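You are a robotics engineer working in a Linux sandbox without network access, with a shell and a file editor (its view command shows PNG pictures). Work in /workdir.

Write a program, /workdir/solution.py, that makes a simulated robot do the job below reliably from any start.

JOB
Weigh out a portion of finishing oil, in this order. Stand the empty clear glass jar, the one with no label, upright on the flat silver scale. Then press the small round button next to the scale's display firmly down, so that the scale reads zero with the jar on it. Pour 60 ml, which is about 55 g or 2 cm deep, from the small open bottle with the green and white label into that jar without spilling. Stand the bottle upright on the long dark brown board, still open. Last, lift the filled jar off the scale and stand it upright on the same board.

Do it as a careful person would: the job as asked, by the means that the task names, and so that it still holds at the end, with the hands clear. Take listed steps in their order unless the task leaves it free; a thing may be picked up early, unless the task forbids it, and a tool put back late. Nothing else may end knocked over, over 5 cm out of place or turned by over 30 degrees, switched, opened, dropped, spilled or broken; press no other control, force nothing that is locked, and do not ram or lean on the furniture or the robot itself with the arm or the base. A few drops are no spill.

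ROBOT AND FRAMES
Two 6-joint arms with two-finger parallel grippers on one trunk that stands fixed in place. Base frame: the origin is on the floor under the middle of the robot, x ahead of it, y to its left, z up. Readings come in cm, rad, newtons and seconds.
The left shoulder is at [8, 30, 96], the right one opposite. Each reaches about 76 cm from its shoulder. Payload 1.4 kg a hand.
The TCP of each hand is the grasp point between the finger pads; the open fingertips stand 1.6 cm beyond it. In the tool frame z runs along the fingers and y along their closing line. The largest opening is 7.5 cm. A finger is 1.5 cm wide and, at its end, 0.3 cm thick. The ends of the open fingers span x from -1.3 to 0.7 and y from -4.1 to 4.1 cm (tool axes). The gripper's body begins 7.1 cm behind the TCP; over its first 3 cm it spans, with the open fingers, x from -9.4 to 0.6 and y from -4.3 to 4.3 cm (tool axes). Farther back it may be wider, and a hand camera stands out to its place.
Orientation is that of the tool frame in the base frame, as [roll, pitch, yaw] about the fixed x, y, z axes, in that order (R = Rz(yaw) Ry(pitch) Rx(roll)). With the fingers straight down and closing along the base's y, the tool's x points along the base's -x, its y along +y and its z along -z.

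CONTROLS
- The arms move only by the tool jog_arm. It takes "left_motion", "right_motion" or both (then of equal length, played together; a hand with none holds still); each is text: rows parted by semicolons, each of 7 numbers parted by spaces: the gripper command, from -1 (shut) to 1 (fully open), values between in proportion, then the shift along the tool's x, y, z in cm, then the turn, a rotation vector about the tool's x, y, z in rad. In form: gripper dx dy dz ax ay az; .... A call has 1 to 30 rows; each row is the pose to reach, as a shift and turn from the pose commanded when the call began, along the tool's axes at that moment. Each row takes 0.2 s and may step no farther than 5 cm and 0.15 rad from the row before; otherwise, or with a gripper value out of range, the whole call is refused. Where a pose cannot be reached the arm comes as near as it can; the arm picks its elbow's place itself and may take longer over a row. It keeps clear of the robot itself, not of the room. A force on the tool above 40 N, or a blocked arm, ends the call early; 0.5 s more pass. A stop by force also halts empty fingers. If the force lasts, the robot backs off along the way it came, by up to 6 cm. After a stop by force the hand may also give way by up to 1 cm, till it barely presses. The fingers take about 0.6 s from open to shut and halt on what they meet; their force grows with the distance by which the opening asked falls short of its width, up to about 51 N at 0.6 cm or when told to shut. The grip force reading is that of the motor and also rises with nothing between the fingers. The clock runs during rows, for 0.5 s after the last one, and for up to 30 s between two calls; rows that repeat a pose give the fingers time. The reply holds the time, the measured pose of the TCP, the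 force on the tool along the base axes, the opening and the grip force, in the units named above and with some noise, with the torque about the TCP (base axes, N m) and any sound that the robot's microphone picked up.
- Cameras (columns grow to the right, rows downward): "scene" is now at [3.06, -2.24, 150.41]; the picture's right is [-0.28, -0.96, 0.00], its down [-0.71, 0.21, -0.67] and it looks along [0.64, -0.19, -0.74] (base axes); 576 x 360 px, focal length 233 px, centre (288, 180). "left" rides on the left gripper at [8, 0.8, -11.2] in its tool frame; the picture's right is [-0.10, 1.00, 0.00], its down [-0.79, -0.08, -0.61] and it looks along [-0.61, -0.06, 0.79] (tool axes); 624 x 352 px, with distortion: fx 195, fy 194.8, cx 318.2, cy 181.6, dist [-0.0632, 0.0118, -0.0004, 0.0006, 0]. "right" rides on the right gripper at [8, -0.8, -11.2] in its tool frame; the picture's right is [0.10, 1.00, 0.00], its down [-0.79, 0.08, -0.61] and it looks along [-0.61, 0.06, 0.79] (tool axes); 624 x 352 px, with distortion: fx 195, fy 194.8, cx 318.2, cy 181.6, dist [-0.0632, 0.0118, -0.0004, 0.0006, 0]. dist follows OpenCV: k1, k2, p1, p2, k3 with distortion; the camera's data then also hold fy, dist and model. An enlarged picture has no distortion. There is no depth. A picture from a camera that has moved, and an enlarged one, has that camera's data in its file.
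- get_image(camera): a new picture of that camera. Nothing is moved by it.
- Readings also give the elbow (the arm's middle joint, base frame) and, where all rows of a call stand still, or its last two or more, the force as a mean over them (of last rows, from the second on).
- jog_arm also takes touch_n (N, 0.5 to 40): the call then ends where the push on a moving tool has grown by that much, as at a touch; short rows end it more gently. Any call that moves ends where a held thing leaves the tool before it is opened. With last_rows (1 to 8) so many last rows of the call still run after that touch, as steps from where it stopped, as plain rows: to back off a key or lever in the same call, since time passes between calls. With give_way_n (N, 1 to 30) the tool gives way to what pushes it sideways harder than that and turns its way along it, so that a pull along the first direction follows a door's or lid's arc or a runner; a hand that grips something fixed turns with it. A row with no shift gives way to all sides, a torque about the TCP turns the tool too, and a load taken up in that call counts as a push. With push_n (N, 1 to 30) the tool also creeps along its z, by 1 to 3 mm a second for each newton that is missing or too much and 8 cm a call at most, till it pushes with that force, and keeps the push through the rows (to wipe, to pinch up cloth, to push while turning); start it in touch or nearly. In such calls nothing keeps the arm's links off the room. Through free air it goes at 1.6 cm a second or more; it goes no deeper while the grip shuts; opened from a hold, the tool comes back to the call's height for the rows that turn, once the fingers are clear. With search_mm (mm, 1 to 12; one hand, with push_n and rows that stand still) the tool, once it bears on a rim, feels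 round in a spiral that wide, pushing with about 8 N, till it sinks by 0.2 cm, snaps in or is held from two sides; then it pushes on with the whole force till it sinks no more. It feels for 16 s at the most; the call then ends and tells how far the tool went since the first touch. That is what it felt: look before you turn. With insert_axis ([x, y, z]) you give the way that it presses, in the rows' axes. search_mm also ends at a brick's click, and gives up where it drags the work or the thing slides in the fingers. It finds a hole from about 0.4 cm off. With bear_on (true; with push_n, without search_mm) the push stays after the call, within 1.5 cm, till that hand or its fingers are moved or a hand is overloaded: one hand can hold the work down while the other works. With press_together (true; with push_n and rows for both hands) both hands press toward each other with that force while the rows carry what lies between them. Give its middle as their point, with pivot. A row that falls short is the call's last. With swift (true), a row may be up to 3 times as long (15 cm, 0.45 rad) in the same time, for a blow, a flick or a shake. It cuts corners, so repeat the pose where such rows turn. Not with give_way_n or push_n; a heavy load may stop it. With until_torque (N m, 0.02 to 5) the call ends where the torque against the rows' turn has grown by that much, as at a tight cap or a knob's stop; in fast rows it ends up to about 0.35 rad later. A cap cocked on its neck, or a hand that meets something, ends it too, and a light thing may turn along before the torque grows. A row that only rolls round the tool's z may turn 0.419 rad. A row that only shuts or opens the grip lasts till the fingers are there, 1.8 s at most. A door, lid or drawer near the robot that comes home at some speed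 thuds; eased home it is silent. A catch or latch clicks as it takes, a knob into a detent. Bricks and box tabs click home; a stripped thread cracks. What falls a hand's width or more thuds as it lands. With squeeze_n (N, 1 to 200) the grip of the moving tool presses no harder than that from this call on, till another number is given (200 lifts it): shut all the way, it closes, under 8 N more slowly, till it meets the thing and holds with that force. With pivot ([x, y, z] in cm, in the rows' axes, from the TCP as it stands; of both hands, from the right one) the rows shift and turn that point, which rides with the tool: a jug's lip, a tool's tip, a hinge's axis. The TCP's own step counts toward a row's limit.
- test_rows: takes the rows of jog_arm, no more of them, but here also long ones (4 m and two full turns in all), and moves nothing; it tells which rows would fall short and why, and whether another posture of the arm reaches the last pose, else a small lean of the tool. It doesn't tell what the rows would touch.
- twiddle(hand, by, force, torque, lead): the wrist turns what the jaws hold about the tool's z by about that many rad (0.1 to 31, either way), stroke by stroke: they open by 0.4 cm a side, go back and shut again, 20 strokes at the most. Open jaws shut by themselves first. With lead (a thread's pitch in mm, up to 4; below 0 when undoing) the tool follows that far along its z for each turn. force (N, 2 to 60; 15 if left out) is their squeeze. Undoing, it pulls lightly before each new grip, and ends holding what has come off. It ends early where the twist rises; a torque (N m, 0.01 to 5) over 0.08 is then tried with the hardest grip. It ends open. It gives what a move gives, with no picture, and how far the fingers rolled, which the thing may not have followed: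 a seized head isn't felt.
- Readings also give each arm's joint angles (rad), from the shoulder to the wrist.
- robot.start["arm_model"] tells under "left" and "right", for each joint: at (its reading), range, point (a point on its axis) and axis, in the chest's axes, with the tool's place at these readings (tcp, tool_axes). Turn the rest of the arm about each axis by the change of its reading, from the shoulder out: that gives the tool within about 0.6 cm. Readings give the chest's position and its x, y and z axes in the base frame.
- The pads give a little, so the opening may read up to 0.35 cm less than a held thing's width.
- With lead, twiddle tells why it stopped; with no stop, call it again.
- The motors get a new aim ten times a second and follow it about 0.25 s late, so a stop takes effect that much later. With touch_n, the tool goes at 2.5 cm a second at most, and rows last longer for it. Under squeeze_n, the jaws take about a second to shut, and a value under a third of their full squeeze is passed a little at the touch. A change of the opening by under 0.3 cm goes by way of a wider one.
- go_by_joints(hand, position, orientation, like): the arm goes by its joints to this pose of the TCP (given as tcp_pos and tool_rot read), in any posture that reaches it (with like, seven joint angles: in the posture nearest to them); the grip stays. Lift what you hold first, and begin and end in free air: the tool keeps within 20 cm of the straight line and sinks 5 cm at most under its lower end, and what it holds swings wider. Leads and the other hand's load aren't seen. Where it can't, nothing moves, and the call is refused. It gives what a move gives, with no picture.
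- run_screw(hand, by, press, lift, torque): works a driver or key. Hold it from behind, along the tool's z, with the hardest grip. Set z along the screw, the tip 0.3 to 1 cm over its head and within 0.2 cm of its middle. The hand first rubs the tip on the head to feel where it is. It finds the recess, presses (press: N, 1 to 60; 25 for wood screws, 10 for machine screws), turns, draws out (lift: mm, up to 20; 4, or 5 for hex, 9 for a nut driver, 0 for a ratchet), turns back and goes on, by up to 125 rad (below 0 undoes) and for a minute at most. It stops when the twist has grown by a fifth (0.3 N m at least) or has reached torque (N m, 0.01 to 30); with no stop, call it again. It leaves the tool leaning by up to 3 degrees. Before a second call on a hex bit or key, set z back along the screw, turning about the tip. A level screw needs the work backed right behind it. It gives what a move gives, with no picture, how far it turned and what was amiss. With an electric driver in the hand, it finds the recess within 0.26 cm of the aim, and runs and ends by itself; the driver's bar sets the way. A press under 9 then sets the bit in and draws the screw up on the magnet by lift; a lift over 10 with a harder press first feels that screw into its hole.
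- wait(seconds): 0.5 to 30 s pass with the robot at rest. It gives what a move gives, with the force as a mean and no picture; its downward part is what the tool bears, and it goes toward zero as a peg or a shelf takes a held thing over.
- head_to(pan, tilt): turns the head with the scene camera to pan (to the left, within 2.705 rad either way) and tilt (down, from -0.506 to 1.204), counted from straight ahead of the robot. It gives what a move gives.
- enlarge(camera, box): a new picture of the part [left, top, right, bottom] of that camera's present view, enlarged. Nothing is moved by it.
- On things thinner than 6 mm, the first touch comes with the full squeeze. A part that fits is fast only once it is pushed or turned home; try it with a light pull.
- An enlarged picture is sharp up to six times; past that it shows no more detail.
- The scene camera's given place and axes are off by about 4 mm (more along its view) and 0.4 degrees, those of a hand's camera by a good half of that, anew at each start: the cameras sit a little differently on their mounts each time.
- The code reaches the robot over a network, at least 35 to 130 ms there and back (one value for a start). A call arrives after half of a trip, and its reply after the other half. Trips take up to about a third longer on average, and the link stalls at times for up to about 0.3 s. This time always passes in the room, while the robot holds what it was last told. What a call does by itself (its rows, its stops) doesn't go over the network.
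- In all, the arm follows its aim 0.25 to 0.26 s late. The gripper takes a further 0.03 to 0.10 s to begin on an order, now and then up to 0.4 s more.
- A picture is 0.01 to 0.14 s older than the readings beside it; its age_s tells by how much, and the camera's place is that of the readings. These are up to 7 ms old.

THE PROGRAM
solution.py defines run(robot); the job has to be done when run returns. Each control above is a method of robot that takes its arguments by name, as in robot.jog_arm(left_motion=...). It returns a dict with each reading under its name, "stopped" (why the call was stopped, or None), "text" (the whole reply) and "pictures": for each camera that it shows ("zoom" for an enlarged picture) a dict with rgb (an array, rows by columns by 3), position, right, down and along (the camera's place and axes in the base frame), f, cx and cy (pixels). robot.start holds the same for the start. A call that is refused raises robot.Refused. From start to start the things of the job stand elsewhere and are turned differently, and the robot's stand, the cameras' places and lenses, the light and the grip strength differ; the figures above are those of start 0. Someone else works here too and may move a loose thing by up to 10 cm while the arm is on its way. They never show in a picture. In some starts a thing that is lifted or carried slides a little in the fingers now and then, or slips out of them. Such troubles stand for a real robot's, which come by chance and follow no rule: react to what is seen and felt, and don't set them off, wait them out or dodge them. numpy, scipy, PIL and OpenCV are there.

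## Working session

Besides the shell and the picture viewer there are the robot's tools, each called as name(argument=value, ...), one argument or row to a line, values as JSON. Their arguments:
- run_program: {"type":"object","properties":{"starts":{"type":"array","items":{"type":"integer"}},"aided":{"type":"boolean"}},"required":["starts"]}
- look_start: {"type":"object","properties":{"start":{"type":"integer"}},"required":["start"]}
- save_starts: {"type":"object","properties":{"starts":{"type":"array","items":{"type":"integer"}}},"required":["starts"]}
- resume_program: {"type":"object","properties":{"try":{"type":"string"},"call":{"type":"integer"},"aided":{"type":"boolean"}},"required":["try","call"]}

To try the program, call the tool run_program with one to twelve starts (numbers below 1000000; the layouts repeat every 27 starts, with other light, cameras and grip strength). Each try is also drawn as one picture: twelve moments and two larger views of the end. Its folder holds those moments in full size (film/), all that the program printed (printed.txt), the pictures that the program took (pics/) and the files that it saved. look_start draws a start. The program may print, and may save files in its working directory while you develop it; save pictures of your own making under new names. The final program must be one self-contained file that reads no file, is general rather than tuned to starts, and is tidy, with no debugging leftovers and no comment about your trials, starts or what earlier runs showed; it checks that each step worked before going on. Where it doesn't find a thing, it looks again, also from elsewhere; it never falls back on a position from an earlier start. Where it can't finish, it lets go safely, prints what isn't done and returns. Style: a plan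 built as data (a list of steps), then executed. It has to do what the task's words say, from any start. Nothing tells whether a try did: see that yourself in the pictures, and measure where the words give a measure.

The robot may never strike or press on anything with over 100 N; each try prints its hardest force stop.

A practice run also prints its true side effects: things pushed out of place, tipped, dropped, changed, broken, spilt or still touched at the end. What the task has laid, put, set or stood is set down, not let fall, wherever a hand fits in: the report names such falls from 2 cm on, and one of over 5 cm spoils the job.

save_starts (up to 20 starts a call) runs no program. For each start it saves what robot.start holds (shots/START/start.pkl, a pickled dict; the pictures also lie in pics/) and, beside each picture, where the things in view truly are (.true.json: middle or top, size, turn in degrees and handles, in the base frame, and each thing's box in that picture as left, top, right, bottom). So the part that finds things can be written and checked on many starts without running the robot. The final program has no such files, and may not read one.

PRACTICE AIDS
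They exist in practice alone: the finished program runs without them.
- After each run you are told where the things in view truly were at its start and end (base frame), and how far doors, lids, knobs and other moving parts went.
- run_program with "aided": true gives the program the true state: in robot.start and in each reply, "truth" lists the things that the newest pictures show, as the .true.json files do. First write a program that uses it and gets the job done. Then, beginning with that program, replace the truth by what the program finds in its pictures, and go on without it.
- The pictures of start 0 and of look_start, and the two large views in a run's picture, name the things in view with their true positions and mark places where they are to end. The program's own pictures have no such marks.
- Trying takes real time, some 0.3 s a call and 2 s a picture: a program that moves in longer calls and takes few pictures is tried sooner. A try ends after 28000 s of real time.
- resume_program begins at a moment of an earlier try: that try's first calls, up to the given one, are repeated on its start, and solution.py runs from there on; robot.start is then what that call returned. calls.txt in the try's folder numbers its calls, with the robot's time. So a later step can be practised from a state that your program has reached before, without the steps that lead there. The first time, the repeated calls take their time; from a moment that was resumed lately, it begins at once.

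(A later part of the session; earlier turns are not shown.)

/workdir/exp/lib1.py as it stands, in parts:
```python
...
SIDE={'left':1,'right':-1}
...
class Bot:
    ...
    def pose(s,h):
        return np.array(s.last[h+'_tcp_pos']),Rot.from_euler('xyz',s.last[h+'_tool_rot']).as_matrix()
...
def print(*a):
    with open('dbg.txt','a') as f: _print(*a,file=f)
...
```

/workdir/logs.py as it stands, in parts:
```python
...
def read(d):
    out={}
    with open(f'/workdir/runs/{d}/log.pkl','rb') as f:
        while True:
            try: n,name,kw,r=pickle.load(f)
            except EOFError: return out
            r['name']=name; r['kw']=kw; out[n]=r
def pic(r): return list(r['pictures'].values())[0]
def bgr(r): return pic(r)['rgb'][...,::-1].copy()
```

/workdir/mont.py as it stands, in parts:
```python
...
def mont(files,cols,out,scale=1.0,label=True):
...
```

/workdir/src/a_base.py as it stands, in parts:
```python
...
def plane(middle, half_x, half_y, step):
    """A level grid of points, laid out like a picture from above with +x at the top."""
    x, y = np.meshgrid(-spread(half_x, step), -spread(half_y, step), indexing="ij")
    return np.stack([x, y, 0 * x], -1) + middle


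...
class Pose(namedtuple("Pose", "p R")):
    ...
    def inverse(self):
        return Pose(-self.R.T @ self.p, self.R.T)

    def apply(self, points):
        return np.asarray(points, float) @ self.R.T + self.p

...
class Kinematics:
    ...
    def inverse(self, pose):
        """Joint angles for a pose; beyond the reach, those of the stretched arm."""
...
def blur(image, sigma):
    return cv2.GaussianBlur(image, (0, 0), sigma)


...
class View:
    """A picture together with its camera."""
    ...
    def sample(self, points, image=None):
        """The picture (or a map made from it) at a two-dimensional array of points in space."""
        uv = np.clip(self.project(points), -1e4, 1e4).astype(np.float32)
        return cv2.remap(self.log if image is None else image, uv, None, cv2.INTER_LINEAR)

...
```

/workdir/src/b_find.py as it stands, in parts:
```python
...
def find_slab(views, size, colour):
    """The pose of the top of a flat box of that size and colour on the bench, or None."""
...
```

```bash
cd /workdir && cat src/b_find.py && cat dev.py logs.py mont.py exp/t1.py
```

```text
# ---------------------------------------------------------------- finding flat things

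def scale_colour(tint):
    blue = tint[..., 2] - tint[..., 0]
    return (blue > 0.11) & (blue < 0.6) & (tint[..., 1] > -0.9)


def board_colour(tint):
    red = tint[..., 0] - tint[..., 1]
    return (tint[..., 1] < -0.3) & (red > 0.08) & (red < 0.45) & (tint[..., 1] > tint[..., 2] + 0.03)


def fit_rectangle(views, pose, size, reach):
    """Move a rectangle onto the colour edges within reach of its sides; also the share that fits."""
    offsets = spread(reach, 0.04)
    feet, normals = [], []
    for axis, sign in product((0, 1), (1, -1)):
        for along in np.linspace(-0.38, 0.38, 14) * size[1 - axis]:
            normals.append(sign * np.eye(3)[axis])
            feet.append(normals[-1] * size[axis] / 2 + along * np.eye(3)[1 - axis])
    feet, normals = np.array(feet), np.array(normals)
    lines = feet[:, None] + offsets[:, None] * normals[:, None]
    strips = [mosaic(views, pose.apply(lines + s * np.cross(UP, normals)[:, None]))[0]
              for s in spread(0.02 * min(size[:2]), 0.01 * min(size[:2]))]
    slope = np.gradient(cv2.blur(np.mean(strips, 0), (3, 1)), axis=1)
    found = offsets[np.argmax(norm(slope - 0.75 * slope.mean(-1, keepdims=True)), 1)]
    design = np.c_[normals[:, :2], np.cross(feet, normals)[:, 2], np.abs(normals[:, :2])]
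    weights = np.ones(len(found))
    for width in (0.5, 0.3, 0.2, 0.1, 0.1, 0.1):
        x = np.linalg.lstsq(design * weights[:, None], found * weights, rcond=None)[0]
        miss = design @ x - found
        weights = 1 / (1 + (miss / width) ** 2)
    return pose @ standing([x[0], x[1], 0], x[2]), np.mean(np.abs(miss) < 0.15)


def find_slab(views, size, colour):
    """The pose of the top of a flat box of that size and colour on the bench, or None."""
    cell = 0.4
    points = plane([63, 0, BENCH_Z + size[2]], 40, 56, cell)
    image, seen = mosaic(views, points)
    bright = seen & (image[..., 1] > np.median(image[seen][:, 1]))
    mask = (colour(blur(image, 0.8) - np.median(image[bright], 0)) & seen).astype(np.float32)
    half = norm(np.array(size[:2])) / 2 + 2
    stencil, best = plane(np.zeros(3), half, half, cell), (0.55, None)
    for yaw in spread(60 * DEG, 3 * DEG):
        beyond = np.max(np.abs(stencil @ rot(UP * yaw))[..., :2] - np.array(size[:2]) / 2, -1)
        inside, border = beyond < 0, (beyond > 0) & (beyond < 1.5)
        score = cv2.filter2D(mask, -1, inside / inside.sum() - 0.5 * border / border.sum(),
                             borderType=cv2.BORDER_CONSTANT)
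        if score.max() > best[0]:
            best = score.max(), standing(points.reshape(-1, 3)[score.argmax()], yaw)
    return best[1] and fit_rectangle(views, best[1], size, 1.2)[0]


def find_button(view, near):
    """The top of the dark round button within 2 cm of a place, or None."""
    cell = 0.04
    points = plane(near, 3.4, 3.4, cell)
    grey = cv2.morphologyEx(view.sample(points).mean(2), cv2.MORPH_OPEN, disc(0.3 / cell))
    spot = -(norm(plane(np.zeros(3), 1.4, 1.4, cell)) < 0.92).astype(np.float32)
    _, best, _, (col, row) = cv2.minMaxLoc(cv2.matchTemplate(grey, spot, cv2.TM_CCOEFF_NORMED))
    note("button", best)
    return points[row + len(spot) // 2, col + len(spot) // 2] if best > 0.75 else None


# ---------------------------------------------------------------- finding round things

def cue_map(view, cue, scale, soft):
    """How much each pixel looks like a thin dark line, an edge or oil, from 0 to 1."""
    if cue == "line":
        image = cv2.morphologyEx(view.log.mean(2), cv2.MORPH_BLACKHAT, disc(0.35 * scale + 1)) / 0.6
    elif cue == "edge":
        smooth = blur(view.log, 0.8)
        image = norm(np.hypot(*np.gradient(smooth, axis=(0, 1)))) / 0.25
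    else:
        red = view.log[..., 0] - view.log[..., 1]
        image = (blur(red, 0.8) - np.median(red) - 0.27) / 0.2
    return blur(np.clip(image, 0, 1), max(0.6, soft * scale))


def flanks(radius, low, high, sign):
    return np.array([[0.0, sign * radius, z] for z in np.linspace(low, high, 10)])


Mark = namedtuple("Mark", "cue on off", defaults=(None,))


class Vessel:
    """A round container: its outline (radius, height), and the marks by which a picture shows it.

    A mark is a cue that is strong on some points and weak on others. They are given from the
    middle of the foot, z along the axis and x toward the camera.
    """

    def __init__(self, name, outline, marks, sure, weight, grip_height, grip_width, dips):
        self.name, self.marks, self.sure, self.weight = name, marks, sure, weight
        self.grip_height, self.grip_width, self.dips = grip_height, grip_width, dips
        self.radius, self.height = np.max(outline, 0)
        self.surface = np.concatenate([arc(r, z, count=16) for r, z in outline])
        self.foot = None

    def scorer(self, view, near, soft):
        scale = view.pixels_per_cm(near)
        maps = {cue: cue_map(view, cue, scale, soft) for cue in {m.cue for m in self.marks}}

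        def score(feet, axes):
            axes = np.broadcast_to(axes, feet.shape)
            side = unit(np.cross(axes, view.pose.p - feet))
            frames = np.stack([np.cross(side, axes), side, axes], 1)
            total = 0
            for cue, on, off in self.marks:
                value = view.sample(feet[:, None] + on @ frames, maps[cue]).mean(1)
                if off is not None:
                    value -= view.sample(feet[:, None] + off @ frames, maps[cue]).mean(1)
                total = total + np.log(np.maximum(value, 0) + 0.03)
            return np.exp(total / len(self.marks))

        return score

    def search(self, view, near, reach):
        """The likeliest place of the upright vessel's foot within reach of near, and its score."""
        feet = plane(near, reach, reach, 0.3).reshape(-1, 3)
        feet = feet[view.shows(feet + UP) & (norm(feet - view.pose.p) > 9)]
        if not len(feet):
            return near, 0.0
        rough, fine = (self.scorer(view, feet.mean(0), soft) for soft in (0.14, 0.05))
        scores = np.concatenate([rough(feet[i:i + 4000], UP) for i in range(0, len(feet), 4000)])
        best = near, 0.0
        for _ in range(4):
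            peak = feet[scores.argmax()]
            scores[norm(feet - peak) < 0.7] = 0
            close = plane(peak, 0.48, 0.48, 0.03).reshape(-1, 3)
            values = fine(close, UP)
            if values.max() > best[1]:
                best = close[values.argmax()], float(values.max())
        return best


def make_jar():
    clear = np.r_[arc(3.6, 2.6, -50, 50, 8), arc(3.6, 3.6, -50, 50, 8)]
    marks = [Mark("line", arc(3.3, 6.3, -90, 90), clear),
             Mark("line", arc(3.3, 6.3, 90, 270)),
             Mark("line", arc(3.4, 5.2, -90, 90)),
             Mark("line", arc(3.5, 0.5, -90, 0, 12), arc(4.3, 0.0, -90, 0, 6)),
             Mark("line", arc(3.5, 0.5, 0, 90, 12), arc(4.3, 0.0, 0, 90, 6))]
    outline = [(3.4, 0.0), (3.7, 1.0), (3.7, 3.0), (3.7, 4.7), (3.55, 6.4)]
    return Vessel("jar", outline, marks, sure=0.25, weight=1.35, grip_height=5.9, grip_width=7.1,
                  dips=(35, 30, 26, 23, 20))


def make_bottle():
    marks = [Mark("line", arc(1.42, 14.05), arc(2.2, 14.05, count=8)[[1, 2, 5, 6]]),
             Mark("oil", np.r_[arc(2.7, 0.8, -70, 70, 9), arc(2.7, 1.6, -70, 70, 9)]),
             Mark("edge", flanks(2.8, 1.5, 9.0, 1)),
             Mark("edge", flanks(2.8, 1.5, 9.0, -1)),
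             Mark("edge", arc(2.7, 0.15, -70, 70, 12))]
    outline = [(2.8, z) for z in (0, 2.5, 5, 7.5, 9, 10.3)]
    outline += [(2.45, 11.5), (1.9, 12.7), (1.55, 14.0), (1.2, 15.0), (1.2, 15.8)]
    return Vessel("bottle", outline, marks, sure=0.45, weight=1.8, grip_height=8.8, grip_width=5.5,
                  dips=(20, 17, 25, 30))


import glob,sys,time,pickle
sys.path.insert(0,'/workdir')
def note(*a):
    if VERBOSE: print('   #',*a)
VERBOSE=False
for _f in sorted(glob.glob('/workdir/src/[a-y]_*.py')): exec(compile(open(_f).read(),_f,'exec'))
from logs import read,pic,bgr
from mont import mont
def truth(r,key):
    for t in r['truth']:
        if t['name'].endswith(key): return t
import pickle,glob,numpy as np
np.set_printoptions(precision=2,suppress=True,linewidth=200)
def read(d):
    out={}
    with open(f'/workdir/runs/{d}/log.pkl','rb') as f:
        while True:
            try: n,name,kw,r=pickle.load(f)
            except EOFError: return out
            r['name']=name; r['kw']=kw; out[n]=r
def pic(r): return list(r['pictures'].values())[0]
def bgr(r): return pic(r)['rgb'][...,::-1].copy()
import sys,cv2,numpy as np
def mont(files,cols,out,scale=1.0,label=True):
    ims=[cv2.imread(f) if isinstance(f,str) else f for f in files]
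    ims=[cv2.resize(i,None,fx=scale,fy=scale,interpolation=cv2.INTER_AREA if scale<1 else cv2.INTER_CUBIC) for i in ims]
    h=max(i.shape[0] for i in ims); w=max(i.shape[1] for i in ims)
    rows=(len(ims)+cols-1)//cols
    M=np.zeros((rows*h,cols*w,3),np.uint8)
    for k,i in enumerate(ims):
        if i.ndim==2: i=cv2.cvtColor(i,cv2.COLOR_GRAY2BGR)
        y,x=k//cols*h,k%cols*w
        M[y:y+i.shape[0],x:x+i.shape[1]]=i
        if label and isinstance(files[k],str): cv2.putText(M,files[k].replace('runs/','').replace('pics/','').replace('.png',''),(x+3,y+12),0,0.4,(0,255,255),1)
    cv2.imwrite(out,M)
if __name__=='__main__':
    mont(sys.argv[3:],int(sys.argv[1]),'/workdir/tmp/m.png',float(sys.argv[2]))
exec(open('/workdir/dev.py').read())
jar,bot=make_jar(),make_bottle()
for s in (0,1,3,4,7,9,13,15):
    L=read(f'004_start{s}'); V=[View(pic(L[i])) for i in range(7,12)]
    T={t['name']:t for n in range(1,15) for t in L[n]['truth']}
    t0=time.time()
    sc=find_slab(V,SCALE_SIZE,scale_colour); bd=find_slab(V,BOARD_SIZE,board_colour)
    z=View(pic(L[14])); bt=find_button(z,sc.apply(BUTTON_AT))
    dp,q=fit_rectangle([z],sc@standing(DISPLAY_AT),DISPLAY_SIZE,0.4)
    print(s,'scale',(sc.apply(PAN_AT)-T['bench scale pan']['top'])[:2],round(bearing(sc.R[:,0])/DEG,1),'btn',sc.local(bt)[:2],'disp',sc.local(dp.p)[:2],round(q,2),'board',(bd.p-T['walnut board']['centre'])[:2],round(bearing(bd.R[:,0])/DEG,1),T['walnut board']['yaw'],round(time.time()-t0,1))
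    for v,nm in ((jar,'clean spare jar'),(bot,'linseed oil bottle')):
        t0=time.time(); o=[]
        for w in V:
            p,c=v.search(w,np.array([60,-5,88.]),55); o+=[(p-T[nm]['centre'])[:2].round(1),round(c,2)]
        print('    ',v.name,*o,round(time.time()-t0,1))
```

```bash
cd /workdir && cat exp/lib1.py
```

```text
import numpy as np, pickle, cv2
from scipy.spatial.transform import Rotation as Rot
np.set_printoptions(precision=2,suppress=True,linewidth=200)
SIDE={'left':1,'right':-1}
def Rx(a): return Rot.from_rotvec([a,0,0]).as_matrix()
def Ry(a): return Rot.from_rotvec([0,a,0]).as_matrix()
def Rz(a): return Rot.from_rotvec([0,0,a]).as_matrix()
def rv(R): return Rot.from_matrix(R).as_rotvec()
def Rv(v): return Rot.from_rotvec(v).as_matrix()
D=np.pi/180
def aim(az,dip): return Rz(az)@Ry(np.pi/2+dip)
L1,L2,L3,DEL=26.4,25.23,7.41,0.240
OFF=np.array([4.39,0,16.63])
def ik(hand,p,R):
    W=p-R@OFF-np.array([6,30*SIDE[hand],96])
    az=np.arctan2(W[1],W[0])
    th,a,b=Rot.from_matrix(Rz(-az)@R).as_euler('YXZ')
    th%=2*np.pi
    r=np.hypot(W[0],W[1])-2-L3*np.sin(th); z=W[2]-L3*np.cos(th)
    d=np.hypot(r,z)
    c=(d*d-L1*L1-L2*L2)/(2*L1*L2)
    if abs(c)>1: return None
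    e=np.arccos(c)
    q2=np.arctan2(r,z)-np.arctan2(L2*np.sin(e),L1+L2*np.cos(e))
    q3=e+DEL
    s=-SIDE[hand]
    return np.array([s*az,q2,0,q3,th-q2-q3,np.pi/2+s*a,s*b])
def proj(p,X):
    d=np.array(X)-p['position']
    z=d@p['along']
    return p['cx']+p['f']*(d@p['right'])/z, p['cy']+p['f']*(d@p['down'])/z
class Bot:
    def __init__(s,robot):
        s.r=robot; s.last=robot.start; s.log=[]; s.n=0
        s.cmd={h:s.pose(h) for h in SIDE}; s.grip={h:1 for h in SIDE}
        s.scene=robot.start['pictures'].get('scene')
        s.T={}
        for t in robot.start.get('truth',[]): s.T[t['name']]=t
    def call(s,name,**kw):
        r=getattr(s.r,name)(**kw); s.n+=1
        if 'left_tcp_pos' in r: s.last=r
        for t in r.get('truth',[]): s.T[t['name']]=t
        with open('log.pkl','ab') as f: pickle.dump((s.n,name,kw,r),f)
        return r
    def pose(s,h):
        return np.array(s.last[h+'_tcp_pos']),Rot.from_euler('xyz',s.last[h+'_tool_rot']).as_matrix()
    def move(s,h,p,R=None,g=None,v=3.0,w=0.12,hold=1,**kw):
        p0,R0=s.cmd[h]; p=np.array(p,float)
        if R is None: R=R0
        if g is not None: s.grip[h]=g
        d=R0.T@(p-p0); a=rv(R0.T@R)
        n=int(max(1,np.ceil(np.linalg.norm(d)/v),np.ceil(np.linalg.norm(a)/w)))
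        ts=[(i+1)/n for i in range(n)]+[1]*hold
        rows='; '.join(' '.join('%.4f'%x for x in [s.grip[h],*(d*t),*(a*t)]) for t in ts)
        r=s.call('jog_arm',**{h+'_motion':rows},**kw)
        s.cmd[h]=(p,R)
        pm,Rm=s.pose(h)
        print(s.n,'move',h,p,'err',pm-p,'rot',rv(Rm@R.T)/D,'F',r[h+'_wrist_force'],'w',r[h+'_gripper_width'],r[h+'_grip_force'],r['stopped'], 'dq',np.array(r[h+'_joint angles'])-(ik(h,p,R) if ik(h,p,R) is not None else 0))
        return r
    def look(s,c='scene'):
        p=s.call('get_image',camera=c)['pictures'][c]
        if c=='scene': s.scene=p
        print(s.n,'look',c)
        return p
    def zoom(s,X,k=6):
        u,v=proj(s.scene,X); w,h=288/k,180/k
        u=np.clip(u,w,576-w); v=np.clip(v,h,360-h)
        p=s.call('enlarge',camera='scene',box=[int(u-w),int(v-h),int(u-w)+int(2*w),int(v-h)+int(2*h)])['pictures']['zoom']
        print(s.n,'zoom',X,k)
        return p
    def ready(s):
        for h in SIDE:
            p,R=s.cmd[h]
            s.move(h,p+[-3,0,9])
            s.move(h,[37,SIDE[h]*52,110],aim(SIDE[h]*35*D,35*D))
from scipy.optimize import least_squares
class Cam:
    def __init__(s,p):
        s.rgb=p['rgb']; s.t=np.array(p['position'],float)
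        u,_,vt=np.linalg.svd(np.stack([p['right'],p['down'],p['along']],1)); s.R=u@vt
        s.f=np.array([p['f'],p.get('fy',p['f'])]); s.c=np.array([p['cx'],p['cy']])-0.5; s.k=p.get('dist')
    def proj(s,X):
        Y=(np.asarray(X)-s.t)@s.R; z=np.maximum(Y[...,2],1e-3); x=Y[...,0]/z; y=Y[...,1]/z
        if s.k is not None:
            k1,k2,p1,p2,k3=s.k; r=x*x+y*y; g=1+r*(k1+r*(k2+r*k3))
            x,y=x*g+2*p1*x*y+p2*(r+2*x*x), y*g+p1*(r+2*y*y)+2*p2*x*y
        return np.stack([x,y],-1)*s.f+s.c
    def sample(s,X,img=None):
        uv=np.clip(s.proj(X),-1e4,1e4).astype(np.float32); h,w=s.rgb.shape[:2]
        ok=(uv[...,0]>=0)&(uv[...,0]<=w-1)&(uv[...,1]>=0)&(uv[...,1]<=h-1)
        return cv2.remap(s.rgb if img is None else img,uv[...,0],uv[...,1],cv2.INTER_LINEAR),ok
def grid(x0,x1,y0,y1,z,s):
    x,y=np.meshgrid(np.arange(x1,x0,-s),np.arange(y1,y0,-s),indexing='ij')
    return np.stack([x,y,np.full_like(x,z)],-1)
CELL=0.15
def grain(rgb,ok):
    g=np.log(rgb[...,2].astype(np.float32)*0.7+rgb[...,1]*np.float32(0.3)+20); m=ok.astype(np.float32)
    def bl(s): return cv2.GaussianBlur(g*m,(0,0),s)/(cv2.GaussianBlur(m,(0,0),s)+1e-4)
    return np.clip(bl(1.3)-bl(6),-0.08,0.08)*m
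def bench(rgb,ok):
    v=cv2.GaussianBlur(rgb[...,1].astype(np.float32),(0,0),1.5)
    ref=np.percentile(v[ok],75)
    return ok&(v>0.75*ref)
def register(cam,G,ref,refok,tcp,verbose=True):
    t0,R0=cam.t.copy(),cam.R.copy()
    rng=np.random.default_rng(0)
    x=np.zeros(6)
    def setp(x):
        Q=Rv(x[3:]); cam.R=Q@R0; cam.t=tcp+Q@(t0-tcp)+x[:3]
    prior=np.array([1,1,1,.08,.08,.08])
    for S,tol in ((30,3.0),(10,1.5),(5,1.0)):
        setp(x)
        im,ok=cam.sample(G)
        d=G-cam.t; dist=np.linalg.norm(d,axis=-1)
        foot=dist**2/abs(d[...,2])/cam.f[0]
        ok&=foot<0.8
        ok=bench(im,ok)
        g=grain(im,ok); H=13
        X=[];U=[];Q=[]
        cov=cv2.blur(ok.astype(np.float32),(2*H+1,2*H+1))
        for i in range(H+S,G.shape[0]-H-S,11):
            for j in range(H+S,G.shape[1]-H-S,11):
                if cov[i,j]<0.93: continue
                c=cv2.matchTemplate(ref[i-H-S:i+H+S+1,j-H-S:j+H+S+1],g[i-H:i+H+1,j-H:j+H+1],cv2.TM_CCOEFF_NORMED)
                _,m,_,(b,a)=cv2.minMaxLoc(c)
                if m<0.5 or min(a,b)==0 or max(a,b)==2*S: continue
                da=0.5*(c[a-1,b]-c[a+1,b])/(c[a-1,b]-2*m+c[a+1,b]); db=0.5*(c[a,b-1]-c[a,b+1])/(c[a,b-1]-2*m+c[a,b+1])
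                X.append(G[i,j]-CELL*np.array([a+da-S,b+db-S,0])); U.append(G[i,j]); Q.append(m)
        X=np.array(X); U=cam.proj(np.array(U))
        def res(x): setp(x); return cam.proj(X)-U
        r0=res(x); J=np.stack([(res(x+1e-3*prior*e)-r0)/1e-3 for e in np.eye(6)],-1)
        idx=rng.integers(len(X),size=(600,3))
        A=J[idx].reshape(600,6,6); bb=-r0[idx].reshape(600,6)
        sol=np.linalg.solve(A.transpose(0,2,1)@A+np.eye(6),(np.einsum('nij,ni->nj',A,bb)-x/prior)[...,None])[...,0]
        e=np.linalg.norm(r0+np.einsum('mij,nj->nmi',J,sol),axis=-1)
        k=np.argmax((e<tol).sum(1)); inl=e[k]<tol; x=x+sol[k]*prior
        for _ in range(3):
            f=least_squares(lambda x:np.r_[res(x)[inl].ravel(),x/prior],x,loss='soft_l1',f_scale=0.5); x=f.x
            e=np.linalg.norm(res(x),axis=1); inl=e<tol
        sd=np.sqrt(np.diag(np.linalg.inv(f.jac.T@f.jac)))
        if verbose: print('   ',len(X),inl.sum(),np.median(e[inl]).round(2),x[:3],x[3:]/D,'sd',sd[:3],sd[3:]/D)
    setp(x); return x
def dark(cam,X,w=0.35):
    px=cam.f[0]/np.linalg.norm(X-cam.t)
    g=np.log(cam.rgb.astype(np.float32).mean(2)+15)
    k=int(w*px)*2+3
    return cv2.GaussianBlur(np.minimum(cv2.morphologyEx(g,cv2.MORPH_BLACKHAT,cv2.getStructuringElement(cv2.MORPH_ELLIPSE,(k,k))),0.6),(0,0),max(0.6,0.05*px))
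def ring(r,z,a): return np.stack([r*np.cos(a),r*np.sin(a),z+0*a],-1)
def fit(cam,J,pts,span=1.5):
    d=dark(cam,J)
    G=grid(J[0]-span,J[0]+span,J[1]-span,J[1]+span,88,0.04).reshape(-1,3)
    v,ok=cam.sample(G[:,None]+pts,d); s=v.mean(1); k=s.argmax(); return G[k],s[k],d

_print=print
def print(*a):
    with open('dbg.txt','a') as f: _print(*a,file=f)
def survey(b):
    b.ready()
    b.call('head_to',pan=-0.1,tilt=0.8)
    p=b.look(); k=880/p['f']
    G=grid(30,105,-65,55,88,CELL)
    M=np.zeros(G.shape,np.uint8); OK=np.zeros(G.shape[:2],bool)
    for x,y in ((88,20),(84,-35),(53,30),(51,-40),(53,-6)):
        im,ok=Cam(b.zoom([x,y,88],k)).sample(G); M[ok]=im[ok]; OK|=ok
    OK=bench(M,OK); b.map=(G,grain(M,OK),OK); b.x={h:np.zeros(6) for h in SIDE}
def locate(b,h,box=None):
    cam=Cam(b.look(h) if box is None else b.call('enlarge',camera=h,box=box)['pictures']['zoom'])
    b.x[h]=register(cam,*b.map,b.pose(h)[0],False); print('x',b.x[h][:3],b.x[h][3:]/D); return cam
def go(b,h,p,R,it=4,**kw):
    x=b.x[h]; pr=np.array(p)-x[:3]; Rr=Rv(-x[3:])@R
    for i in range(it):
        pm,Rm=b.pose(h); pc,Rc=b.cmd[h]
        if i and np.abs(pr-pm).max()<0.1: break
        b.move(h,pc+pr-pm,Rr@Rm.T@Rc if i else Rr,**kw)
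        print('     left over',b.pose(h)[0]-pr)
def jarfit(cam,J):
    a0=np.arctan2(*(cam.t-J)[1::-1]); a=np.linspace(-np.pi,np.pi,72,endpoint=False)
    P,sc,d=fit(cam,J,np.r_[ring(3.3,6.3,a),ring(3.5,0.5,a0+a[18:55])]); print('jar',P,sc); return P
```

View /workdir/start0/pics/000_scene.png

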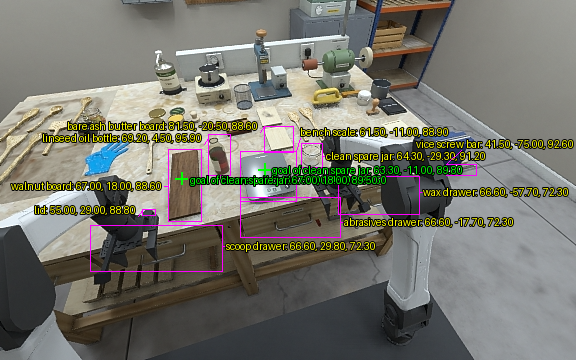

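```bash
cd /workdir && cat > /tmp/a.py <<'E'
exec(open('/workdir/dev.py').read())
L=read('006_start0'); M=read('005_start0'); K=read('004_start0')
mont([bgr(L[10]),bgr(L[30]),bgr(L[20]),bgr(L[23]),bgr(M[72]),bgr(K[13])],2,'tmp/m.png',1.2)
print(L[10].keys(), {k:v for k,v in pic(L[10]).items() if k!='rgb'})
print([ (n,r['name']) for n,r in L.items()])
print({k:v for k,v in L[1].items() if k not in('pictures','truth')})
E
python3 /tmp/a.py
```

```text
dict_keys(['stopped', 'text', 'taken', 'truth', 'pictures', 'name', 'kw']) {'position': array([ 46.34, -30.81, 104.78]), 'right': array([-0.42,  0.91, -0.06]), 'down': array([0.27, 0.19, 0.94]), 'along': array([ 0.87,  0.38, -0.33]), 'f': 195.0, 'cx': 318.2, 'cy': 181.6, 'fy': 194.8, 'dist': array([-0.06,  0.01, -0.  ,  0.  ,  0.  ]), 'model': 'radial', 'age_s': 0.101}
[(1, 'jog_arm'), (2, 'head_to'), (3, 'get_image'), (4, 'enlarge'), (5, 'enlarge'), (6, 'enlarge'), (7, 'enlarge'), (8, 'enlarge'), (9, 'jog_arm'), (10, 'get_image'), (11, 'jog_arm'), (12, 'get_image'), (13, 'jog_arm'), (14, 'jog_arm'), (15, 'jog_arm'), (16, 'jog_arm'), (17, 'jog_arm'), (18, 'jog_arm'), (19, 'jog_arm'), (20, 'get_image'), (21, 'jog_arm'), (22, 'jog_arm'), (23, 'get_image'), (24, 'jog_arm'), (25, 'jog_arm'), (26, 'jog_arm'), (27, 'jog_arm'), (28, 'jog_arm'), (29, 'get_image'), (30, 'get_image'), (31, 'enlarge')]
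{'stopped': None, 'text': "clock: 74.3\nleft_tcp_pos: [36.89, 51.98, 109.59]\nleft_tool_rot: [3.131, 0.953, -2.54]\nleft_wrist_force: [0.6, 1.1, 2.2]\nleft_torque: [0.02, 0.07, 0.02]\nleft_gripper_width: 7.52\nleft_grip_force: 0.0\nleft_joint angles: [-0.618, -0.22, 0.0, 1.817, 0.592, 1.569, -0.009]\nleft_elbow: [2.96, 27.86, 121.86]\nright_tcp_pos: [36.94, -51.91, 110.58]\nright_tool_rot: [3.124, 0.964, 2.536]\nright_wrist_force: [2.8, -1.4, 1.3]\nright_torque: [0.02, 0.05, 0.02]\nright_gripper_width: 0.41\nright_grip_force: 0.0\nright_joint angles: [-0.63, -0.22, 0.0, 1.784, 0.614, 1.532, -0.014]\nright_elbow: [2.82, -28.11, 121.73]\nright joints allow a turn about the tool's z of: [2.094, -2.094]\nchest position: [0.01, -0.01, 96.0]\nchest axes: [[1.0, 0.0, 0.0], [0.0, 1.0, 0.0], [0.0, 0.0, 1.0]]\nhead pan, tilt: [-0.101, 0.799]", 'clock': 74.3, 'left_tcp_pos': [36.89, 51.98, 109.59], 'left_tool_rot': [3.131, 0.953, -2.54], 'left_wrist_force': [0.6, 1.1, 2.2], 'left_torque': [0.02, 0.07, 0.02], 'left_gripper_width': 7.52, 'left_grip_force': 0.0, 'left_joint angles': [-0.618, -0.22, 0.0, 1.817, 0.592, 1.569, -0.009], 'left_elbow': [2.96, 27.86, 121.86], 'right_tcp_pos': [36.94, -51.91, 110.58], 'right_tool_rot': [3.124, 0.964, 2.536], 'right_wrist_force': [2.8, -1.4, 1.3], 'right_torque': [0.02, 0.05, 0.02], 'right_gripper_width': 0.41, 'right_grip_force': 0.0, 'right_joint angles': [-0.63, -0.22, 0.0, 1.784, 0.614, 1.532, -0.014], 'right_elbow': [2.82, -28.11, 121.73], "right joints allow a turn about the tool's z of": [2.094, -2.094], 'chest position': [0.01, -0.01, 96.0], 'chest axes': [[1.0, 0.0, 0.0], [0.0, 1.0, 0.0], [0.0, 0.0, 1.0]], 'head pan, tilt': [-0.101, 0.799], 'name': 'jog_arm', 'kw': {'right_motion': '-0.9000 0.9051 -1.5717 -1.8761 0.0734 -0.0507 0.0727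; -0.9000 1.8103 -3.1434 -3.7523 0.1467 -0.1014 0.1453; -0.9000 2.7154 -4.7151 -5.6284 0.2201 -0.1520 0.2180; -0.9000 3.6206 -6.2868 -7.5045 0.2934 -0.2027 0.2907; -0.9000 4.5257 -7.8585 -9.3806 0.3668 -0.2534 0.3633; -0.9000 5.4309 -9.4302 -11.2568 0.4401 -0.3041 0.4360; -0.9000 6.3360 -11.0019 -13.1329 0.5135 -0.3548 0.5086; -0.9000 7.2411 -12.5735 -15.0090 0.5868 -0.4054 0.5813; -0.9000 7.2411 -12.5735 -15.0090 0.5868 -0.4054 0.5813'}}
```

View /workdir/tmp/m.png

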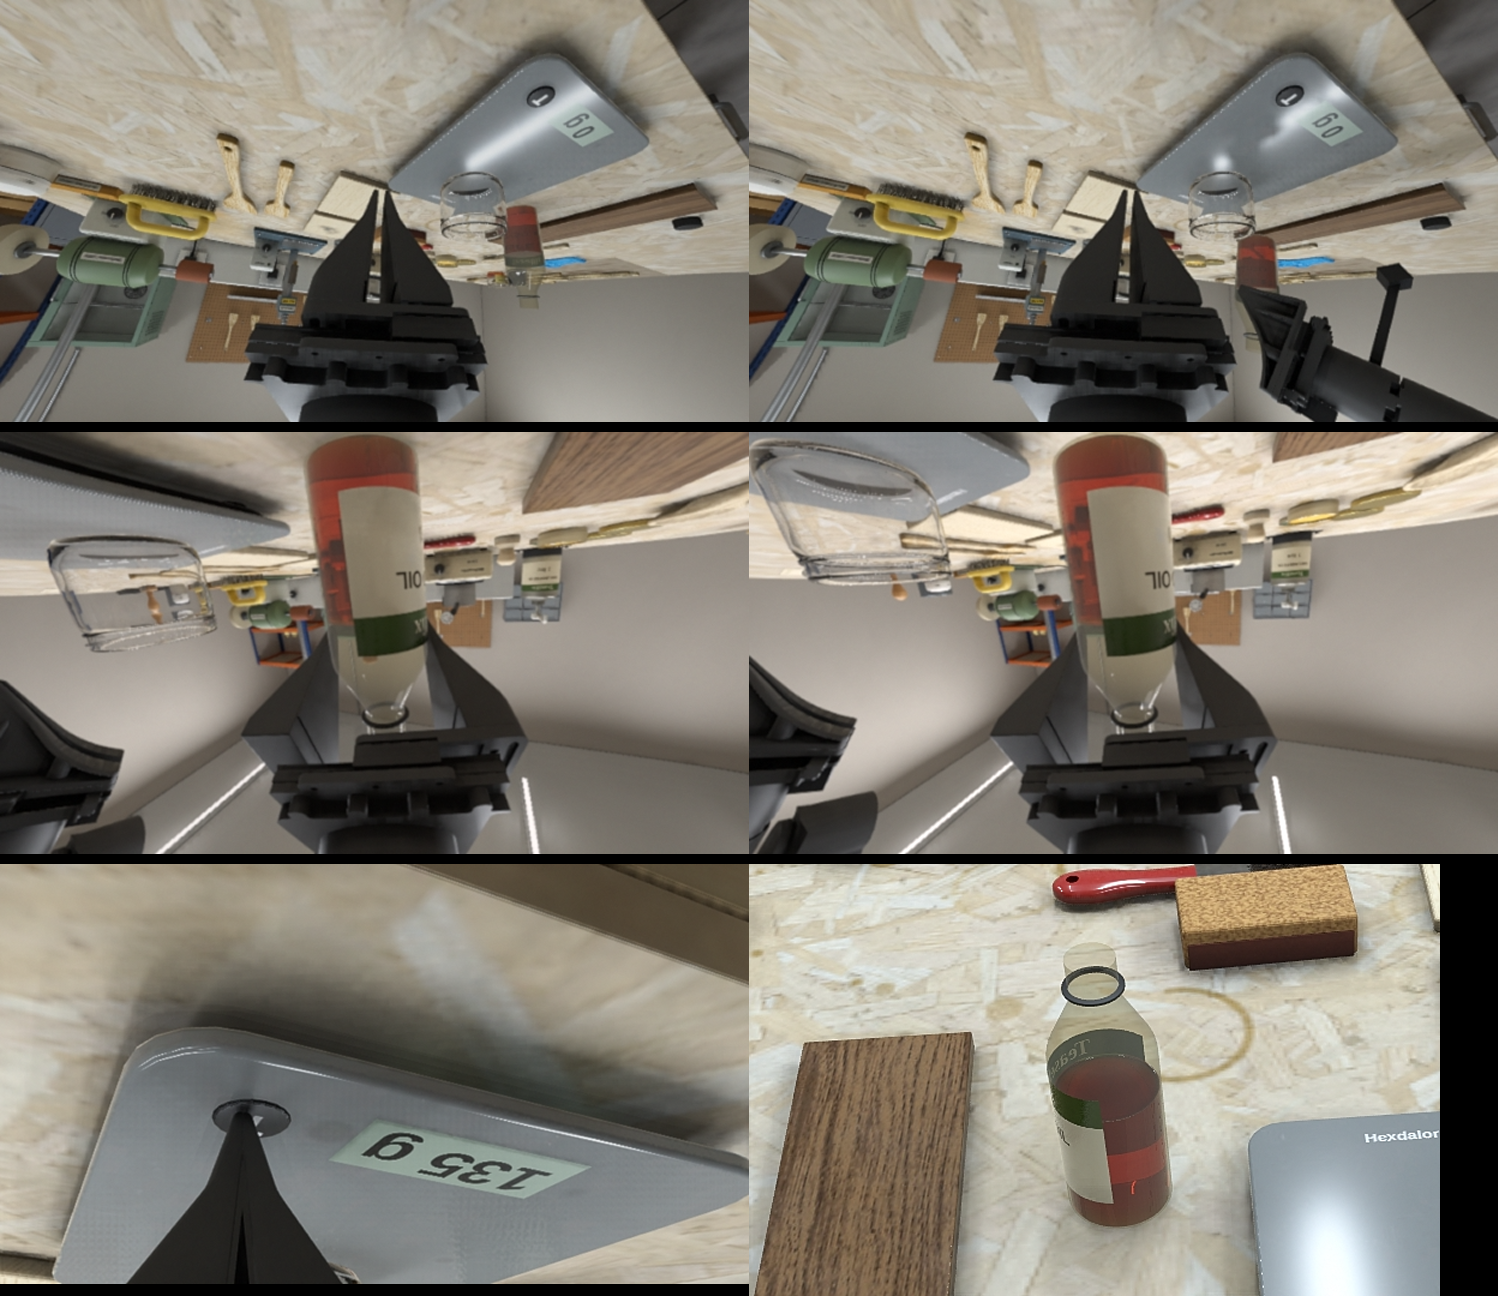

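```bash
cd /workdir && cat > /tmp/a.py <<'E'
exec(open('/workdir/dev.py').read())
ims=[]
for s in (4,7):
    L=read(f'007_start{s}')
    for h in SIDE:
        P=[bgr(r) for r in L.values() if r['name']=='get_image' and r['kw']['camera']==h]
        m=np.max(P[:4],0)
        ims.append(cv2.resize(m[130:260,190:450],None,fx=3,fy=3,interpolation=cv2.INTER_CUBIC))
mont(ims,2,'tmp/m.png',1)
E
python3 /tmp/a.py; ls shots shots/3 shots/3/pics
```

```text
shots:
0
1
10
11
12
13
14
15
16
2
3
4
5
6
7
8
9

shots/3:
pics
start.pkl

shots/3/pics:
000_left.json
000_left.png
000_left.true.json
000_right.json
000_right.png
000_right.true.json
000_scene.json
000_scene.png
000_scene.true.json
```

View /workdir/tmp/m.png

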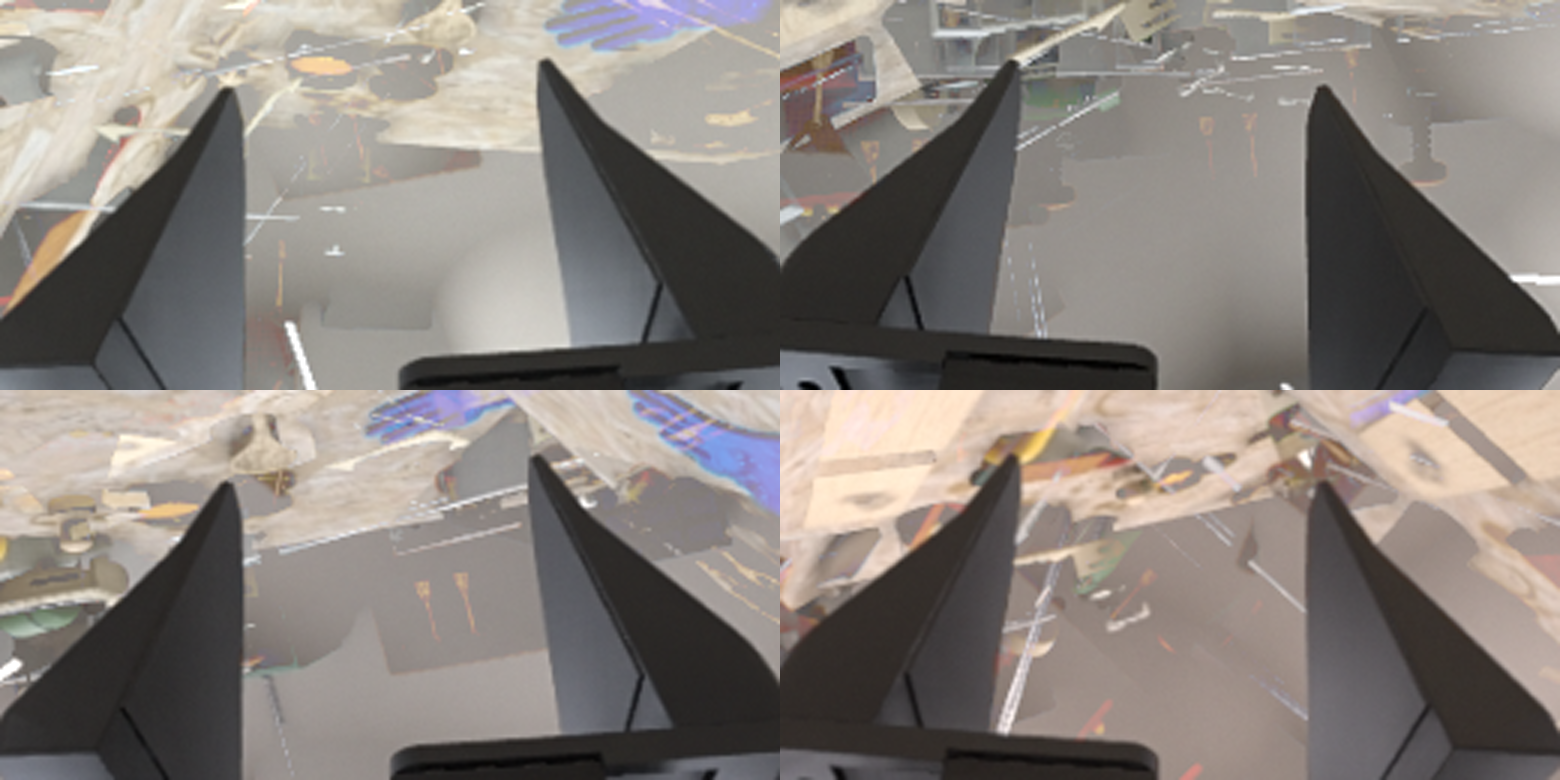

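```bash
cd /workdir && cat > /tmp/a.py <<'E'
exec(open('/workdir/dev.py').read())
ims=[]
for s in (4,7):
    L=read(f'007_start{s}')
    for h in SIDE:
        N=[n for n,r in L.items() if r['name']=='get_image' and r['kw']['camera']==h]
        V=[View(pic(L[n])) for n in N]; v=V[0]; g=np.percentile([w.log.mean(2) for w in V],70,axis=0).astype(np.float32); g=np.exp(g)
        r=L[N[0]-1]; tool=Pose(np.array(r[h+'_tcp_pos']),Rotation.from_euler('xyz',r[h+'_tool_rot']).as_matrix())
        v.pose=tool.inverse()@v.told
        print(s,h,v.pose.p,r[h+'_gripper_width'])
        for sg in (1,-1):
            zs=np.array([1.2,.8,.4,0,-.5,-1,-1.5,-2,-3]); xs=np.arange(-5,0.3,0.01)
            a=v.sample(np.array([[[x,sg*3.76,z] for x in xs] for z in zs]),g); d=-np.gradient(cv2.blur(a,(15,1)),axis=1)
            ys=np.arange(3.8,6,0.01)
            b=v.sample(np.array([[[0.6,sg*y,z] for y in ys] for z in zs]),g); e=np.gradient(cv2.blur(b,(9,1)),axis=1)
            zz=np.arange(0,3,0.01); c=v.sample(np.array([[[0.6,sg*3.86,z] for z in zz]]),g)
            print('   ',sg,xs[d.argmax(1)],ys[e.argmax(1)],zz[np.gradient(cv2.blur(c,(15,1))[0]).argmax()])
E
python3 /tmp/a.py
```

```text
4 left [  7.91   0.74 -11.21] 7.49
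    1 [-0.34 -0.35 -1.06 -1.2  -1.57 -2.01 -2.45 -2.44 -3.27] [4.18 4.27 4.34 4.4  4.5  4.59 4.76 4.96 5.38] 1.58
    -1 [-0.4  -0.56 -1.17 -1.65 -1.86 -2.12 -2.37 -2.7  -3.5 ] [4.23 4.29 4.34 4.45 4.52 4.61 4.81 5.02 5.45] 1.57
4 right [  7.94  -0.71 -11.23] 7.5
    1 [-0.01 -0.46 -0.95 -1.11 -1.5  -2.   -2.03 -2.47 -3.12] [4.34 4.44 4.51 4.56 4.68 4.75 4.97 5.18 5.61] 1.33
    -1 [-2.45 -2.18 -2.73 -2.71 -3.13 -3.24 -3.61 -4.02 -0.88] [3.95 4.04 4.12 4.17 4.27 4.36 4.57 4.78 5.21] 1.7
7 left [  7.91   0.75 -11.22] 7.48
    1 [-1.72 -2.18 -2.05 -2.42 -2.81 -2.83 -3.28 -3.62 -4.32] [3.91 3.98 4.06 4.13 4.22 4.3  4.43 4.63 5.05] 1.45
    -1 [-0.49 -0.69 -1.07 -1.31 -2.2  -2.13 -2.51 -2.95 -3.67] [4.12 4.23 4.24 4.34 4.42 4.51 4.65 4.86 5.28] 1.29
7 right [  7.92  -0.69 -11.22] 7.5
    1 [-0.6  -0.49 -0.9  -1.37 -1.91 -1.9  -2.28 -2.6  -3.35] [4.17 4.24 4.3  4.35 4.48 4.55 4.7  4.91 5.32] 1.28
    -1 [-1.7  -2.2  -2.48 -2.74 -2.85 -2.94 -3.43 -4.68 -1.69] [3.91 3.98 4.07 4.12 4.21 4.31 4.48 4.67 5.08] 1.47
```

```bash
cd /workdir && cat > /tmp/a.py <<'E'
exec(open('/workdir/dev.py').read())
M=read('005_start0'); K=read('006_start0')
print({k:(np.round(v,5).tolist() if k!='model' else v) for k,v in pic(M[7]).items() if k!='rgb'},M[7]['kw'])
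print({k:(np.round(v,5).tolist() if k!='model' else v) for k,v in pic(M[6]).items() if k!='rgb'})
print([(n,r['kw']['camera'],r['name'][0]) for n,r in M.items() if 'camera' in r['kw']])
V=[View(pic(M[i])) for i in range(7,12)]
sc=find_slab(V,SCALE_SIZE,scale_colour)
ims=[]
for n,r in M.items():
    if n>30 and r['name']=='enlarge' and r['kw']['camera']=='scene':
        v=View(pic(r)); g=plane(sc.apply(DISPLAY_AT),2,4,0.03)
        ims.append((np.exp(v.sample(g))-12).clip(0,255).astype(np.uint8)[...,::-1].copy())
mont(ims,5,'tmp/m.png',1)
mont([bgr(r) for n,r in M.items() if r['kw'].get('camera')=='right'][:6],2,'tmp/m2.png',1)
E
python3 /tmp/a.py
```

```text
{'position': [3.54, -0.83, 150.68], 'right': [-0.1013, -0.9949, 0.0], 'down': [-0.713, 0.0726, -0.6974], 'along': [0.6938, -0.0707, -0.7167], 'f': 882.8, 'cx': 545.7, 'cy': 310.7, 'age_s': 0.072} {'camera': 'scene', 'box': [144, 98, 296, 193]}
{'position': [3.54, -0.83, 150.68], 'right': [-0.1014, -0.9948, 0.0], 'down': [-0.713, 0.0726, -0.6974], 'along': [0.6938, -0.0707, -0.7167], 'f': 233.0, 'cx': 288.0, 'cy': 180.0, 'age_s': 0.092}
[(6, 'scene', 'g'), (7, 'scene', 'e'), (8, 'scene', 'e'), (9, 'scene', 'e'), (10, 'scene', 'e'), (11, 'scene', 'e'), (13, 'right', 'e'), (20, 'right', 'e'), (23, 'right', 'e'), (25, 'right', 'e'), (27, 'right', 'e'), (29, 'right', 'e'), (31, 'right', 'e'), (34, 'right', 'g'), (37, 'right', 'g'), (39, 'scene', 'e'), (41, 'scene', 'e'), (43, 'scene', 'e'), (45, 'scene', 'e'), (47, 'scene', 'e'), (49, 'scene', 'e'), (51, 'scene', 'e'), (53, 'scene', 'e'), (56, 'right', 'g'), (58, 'right', 'g'), (60, 'scene', 'e'), (62, 'right', 'g'), (66, 'right', 'e'), (68, 'right', 'e'), (70, 'right', 'e'), (72, 'right', 'e'), (74, 'right', 'e'), (76, 'right', 'e'), (78, 'right', 'e'), (80, 'right', 'e'),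 (82, 'scene', 'e'), (84, 'scene', 'e')]
```

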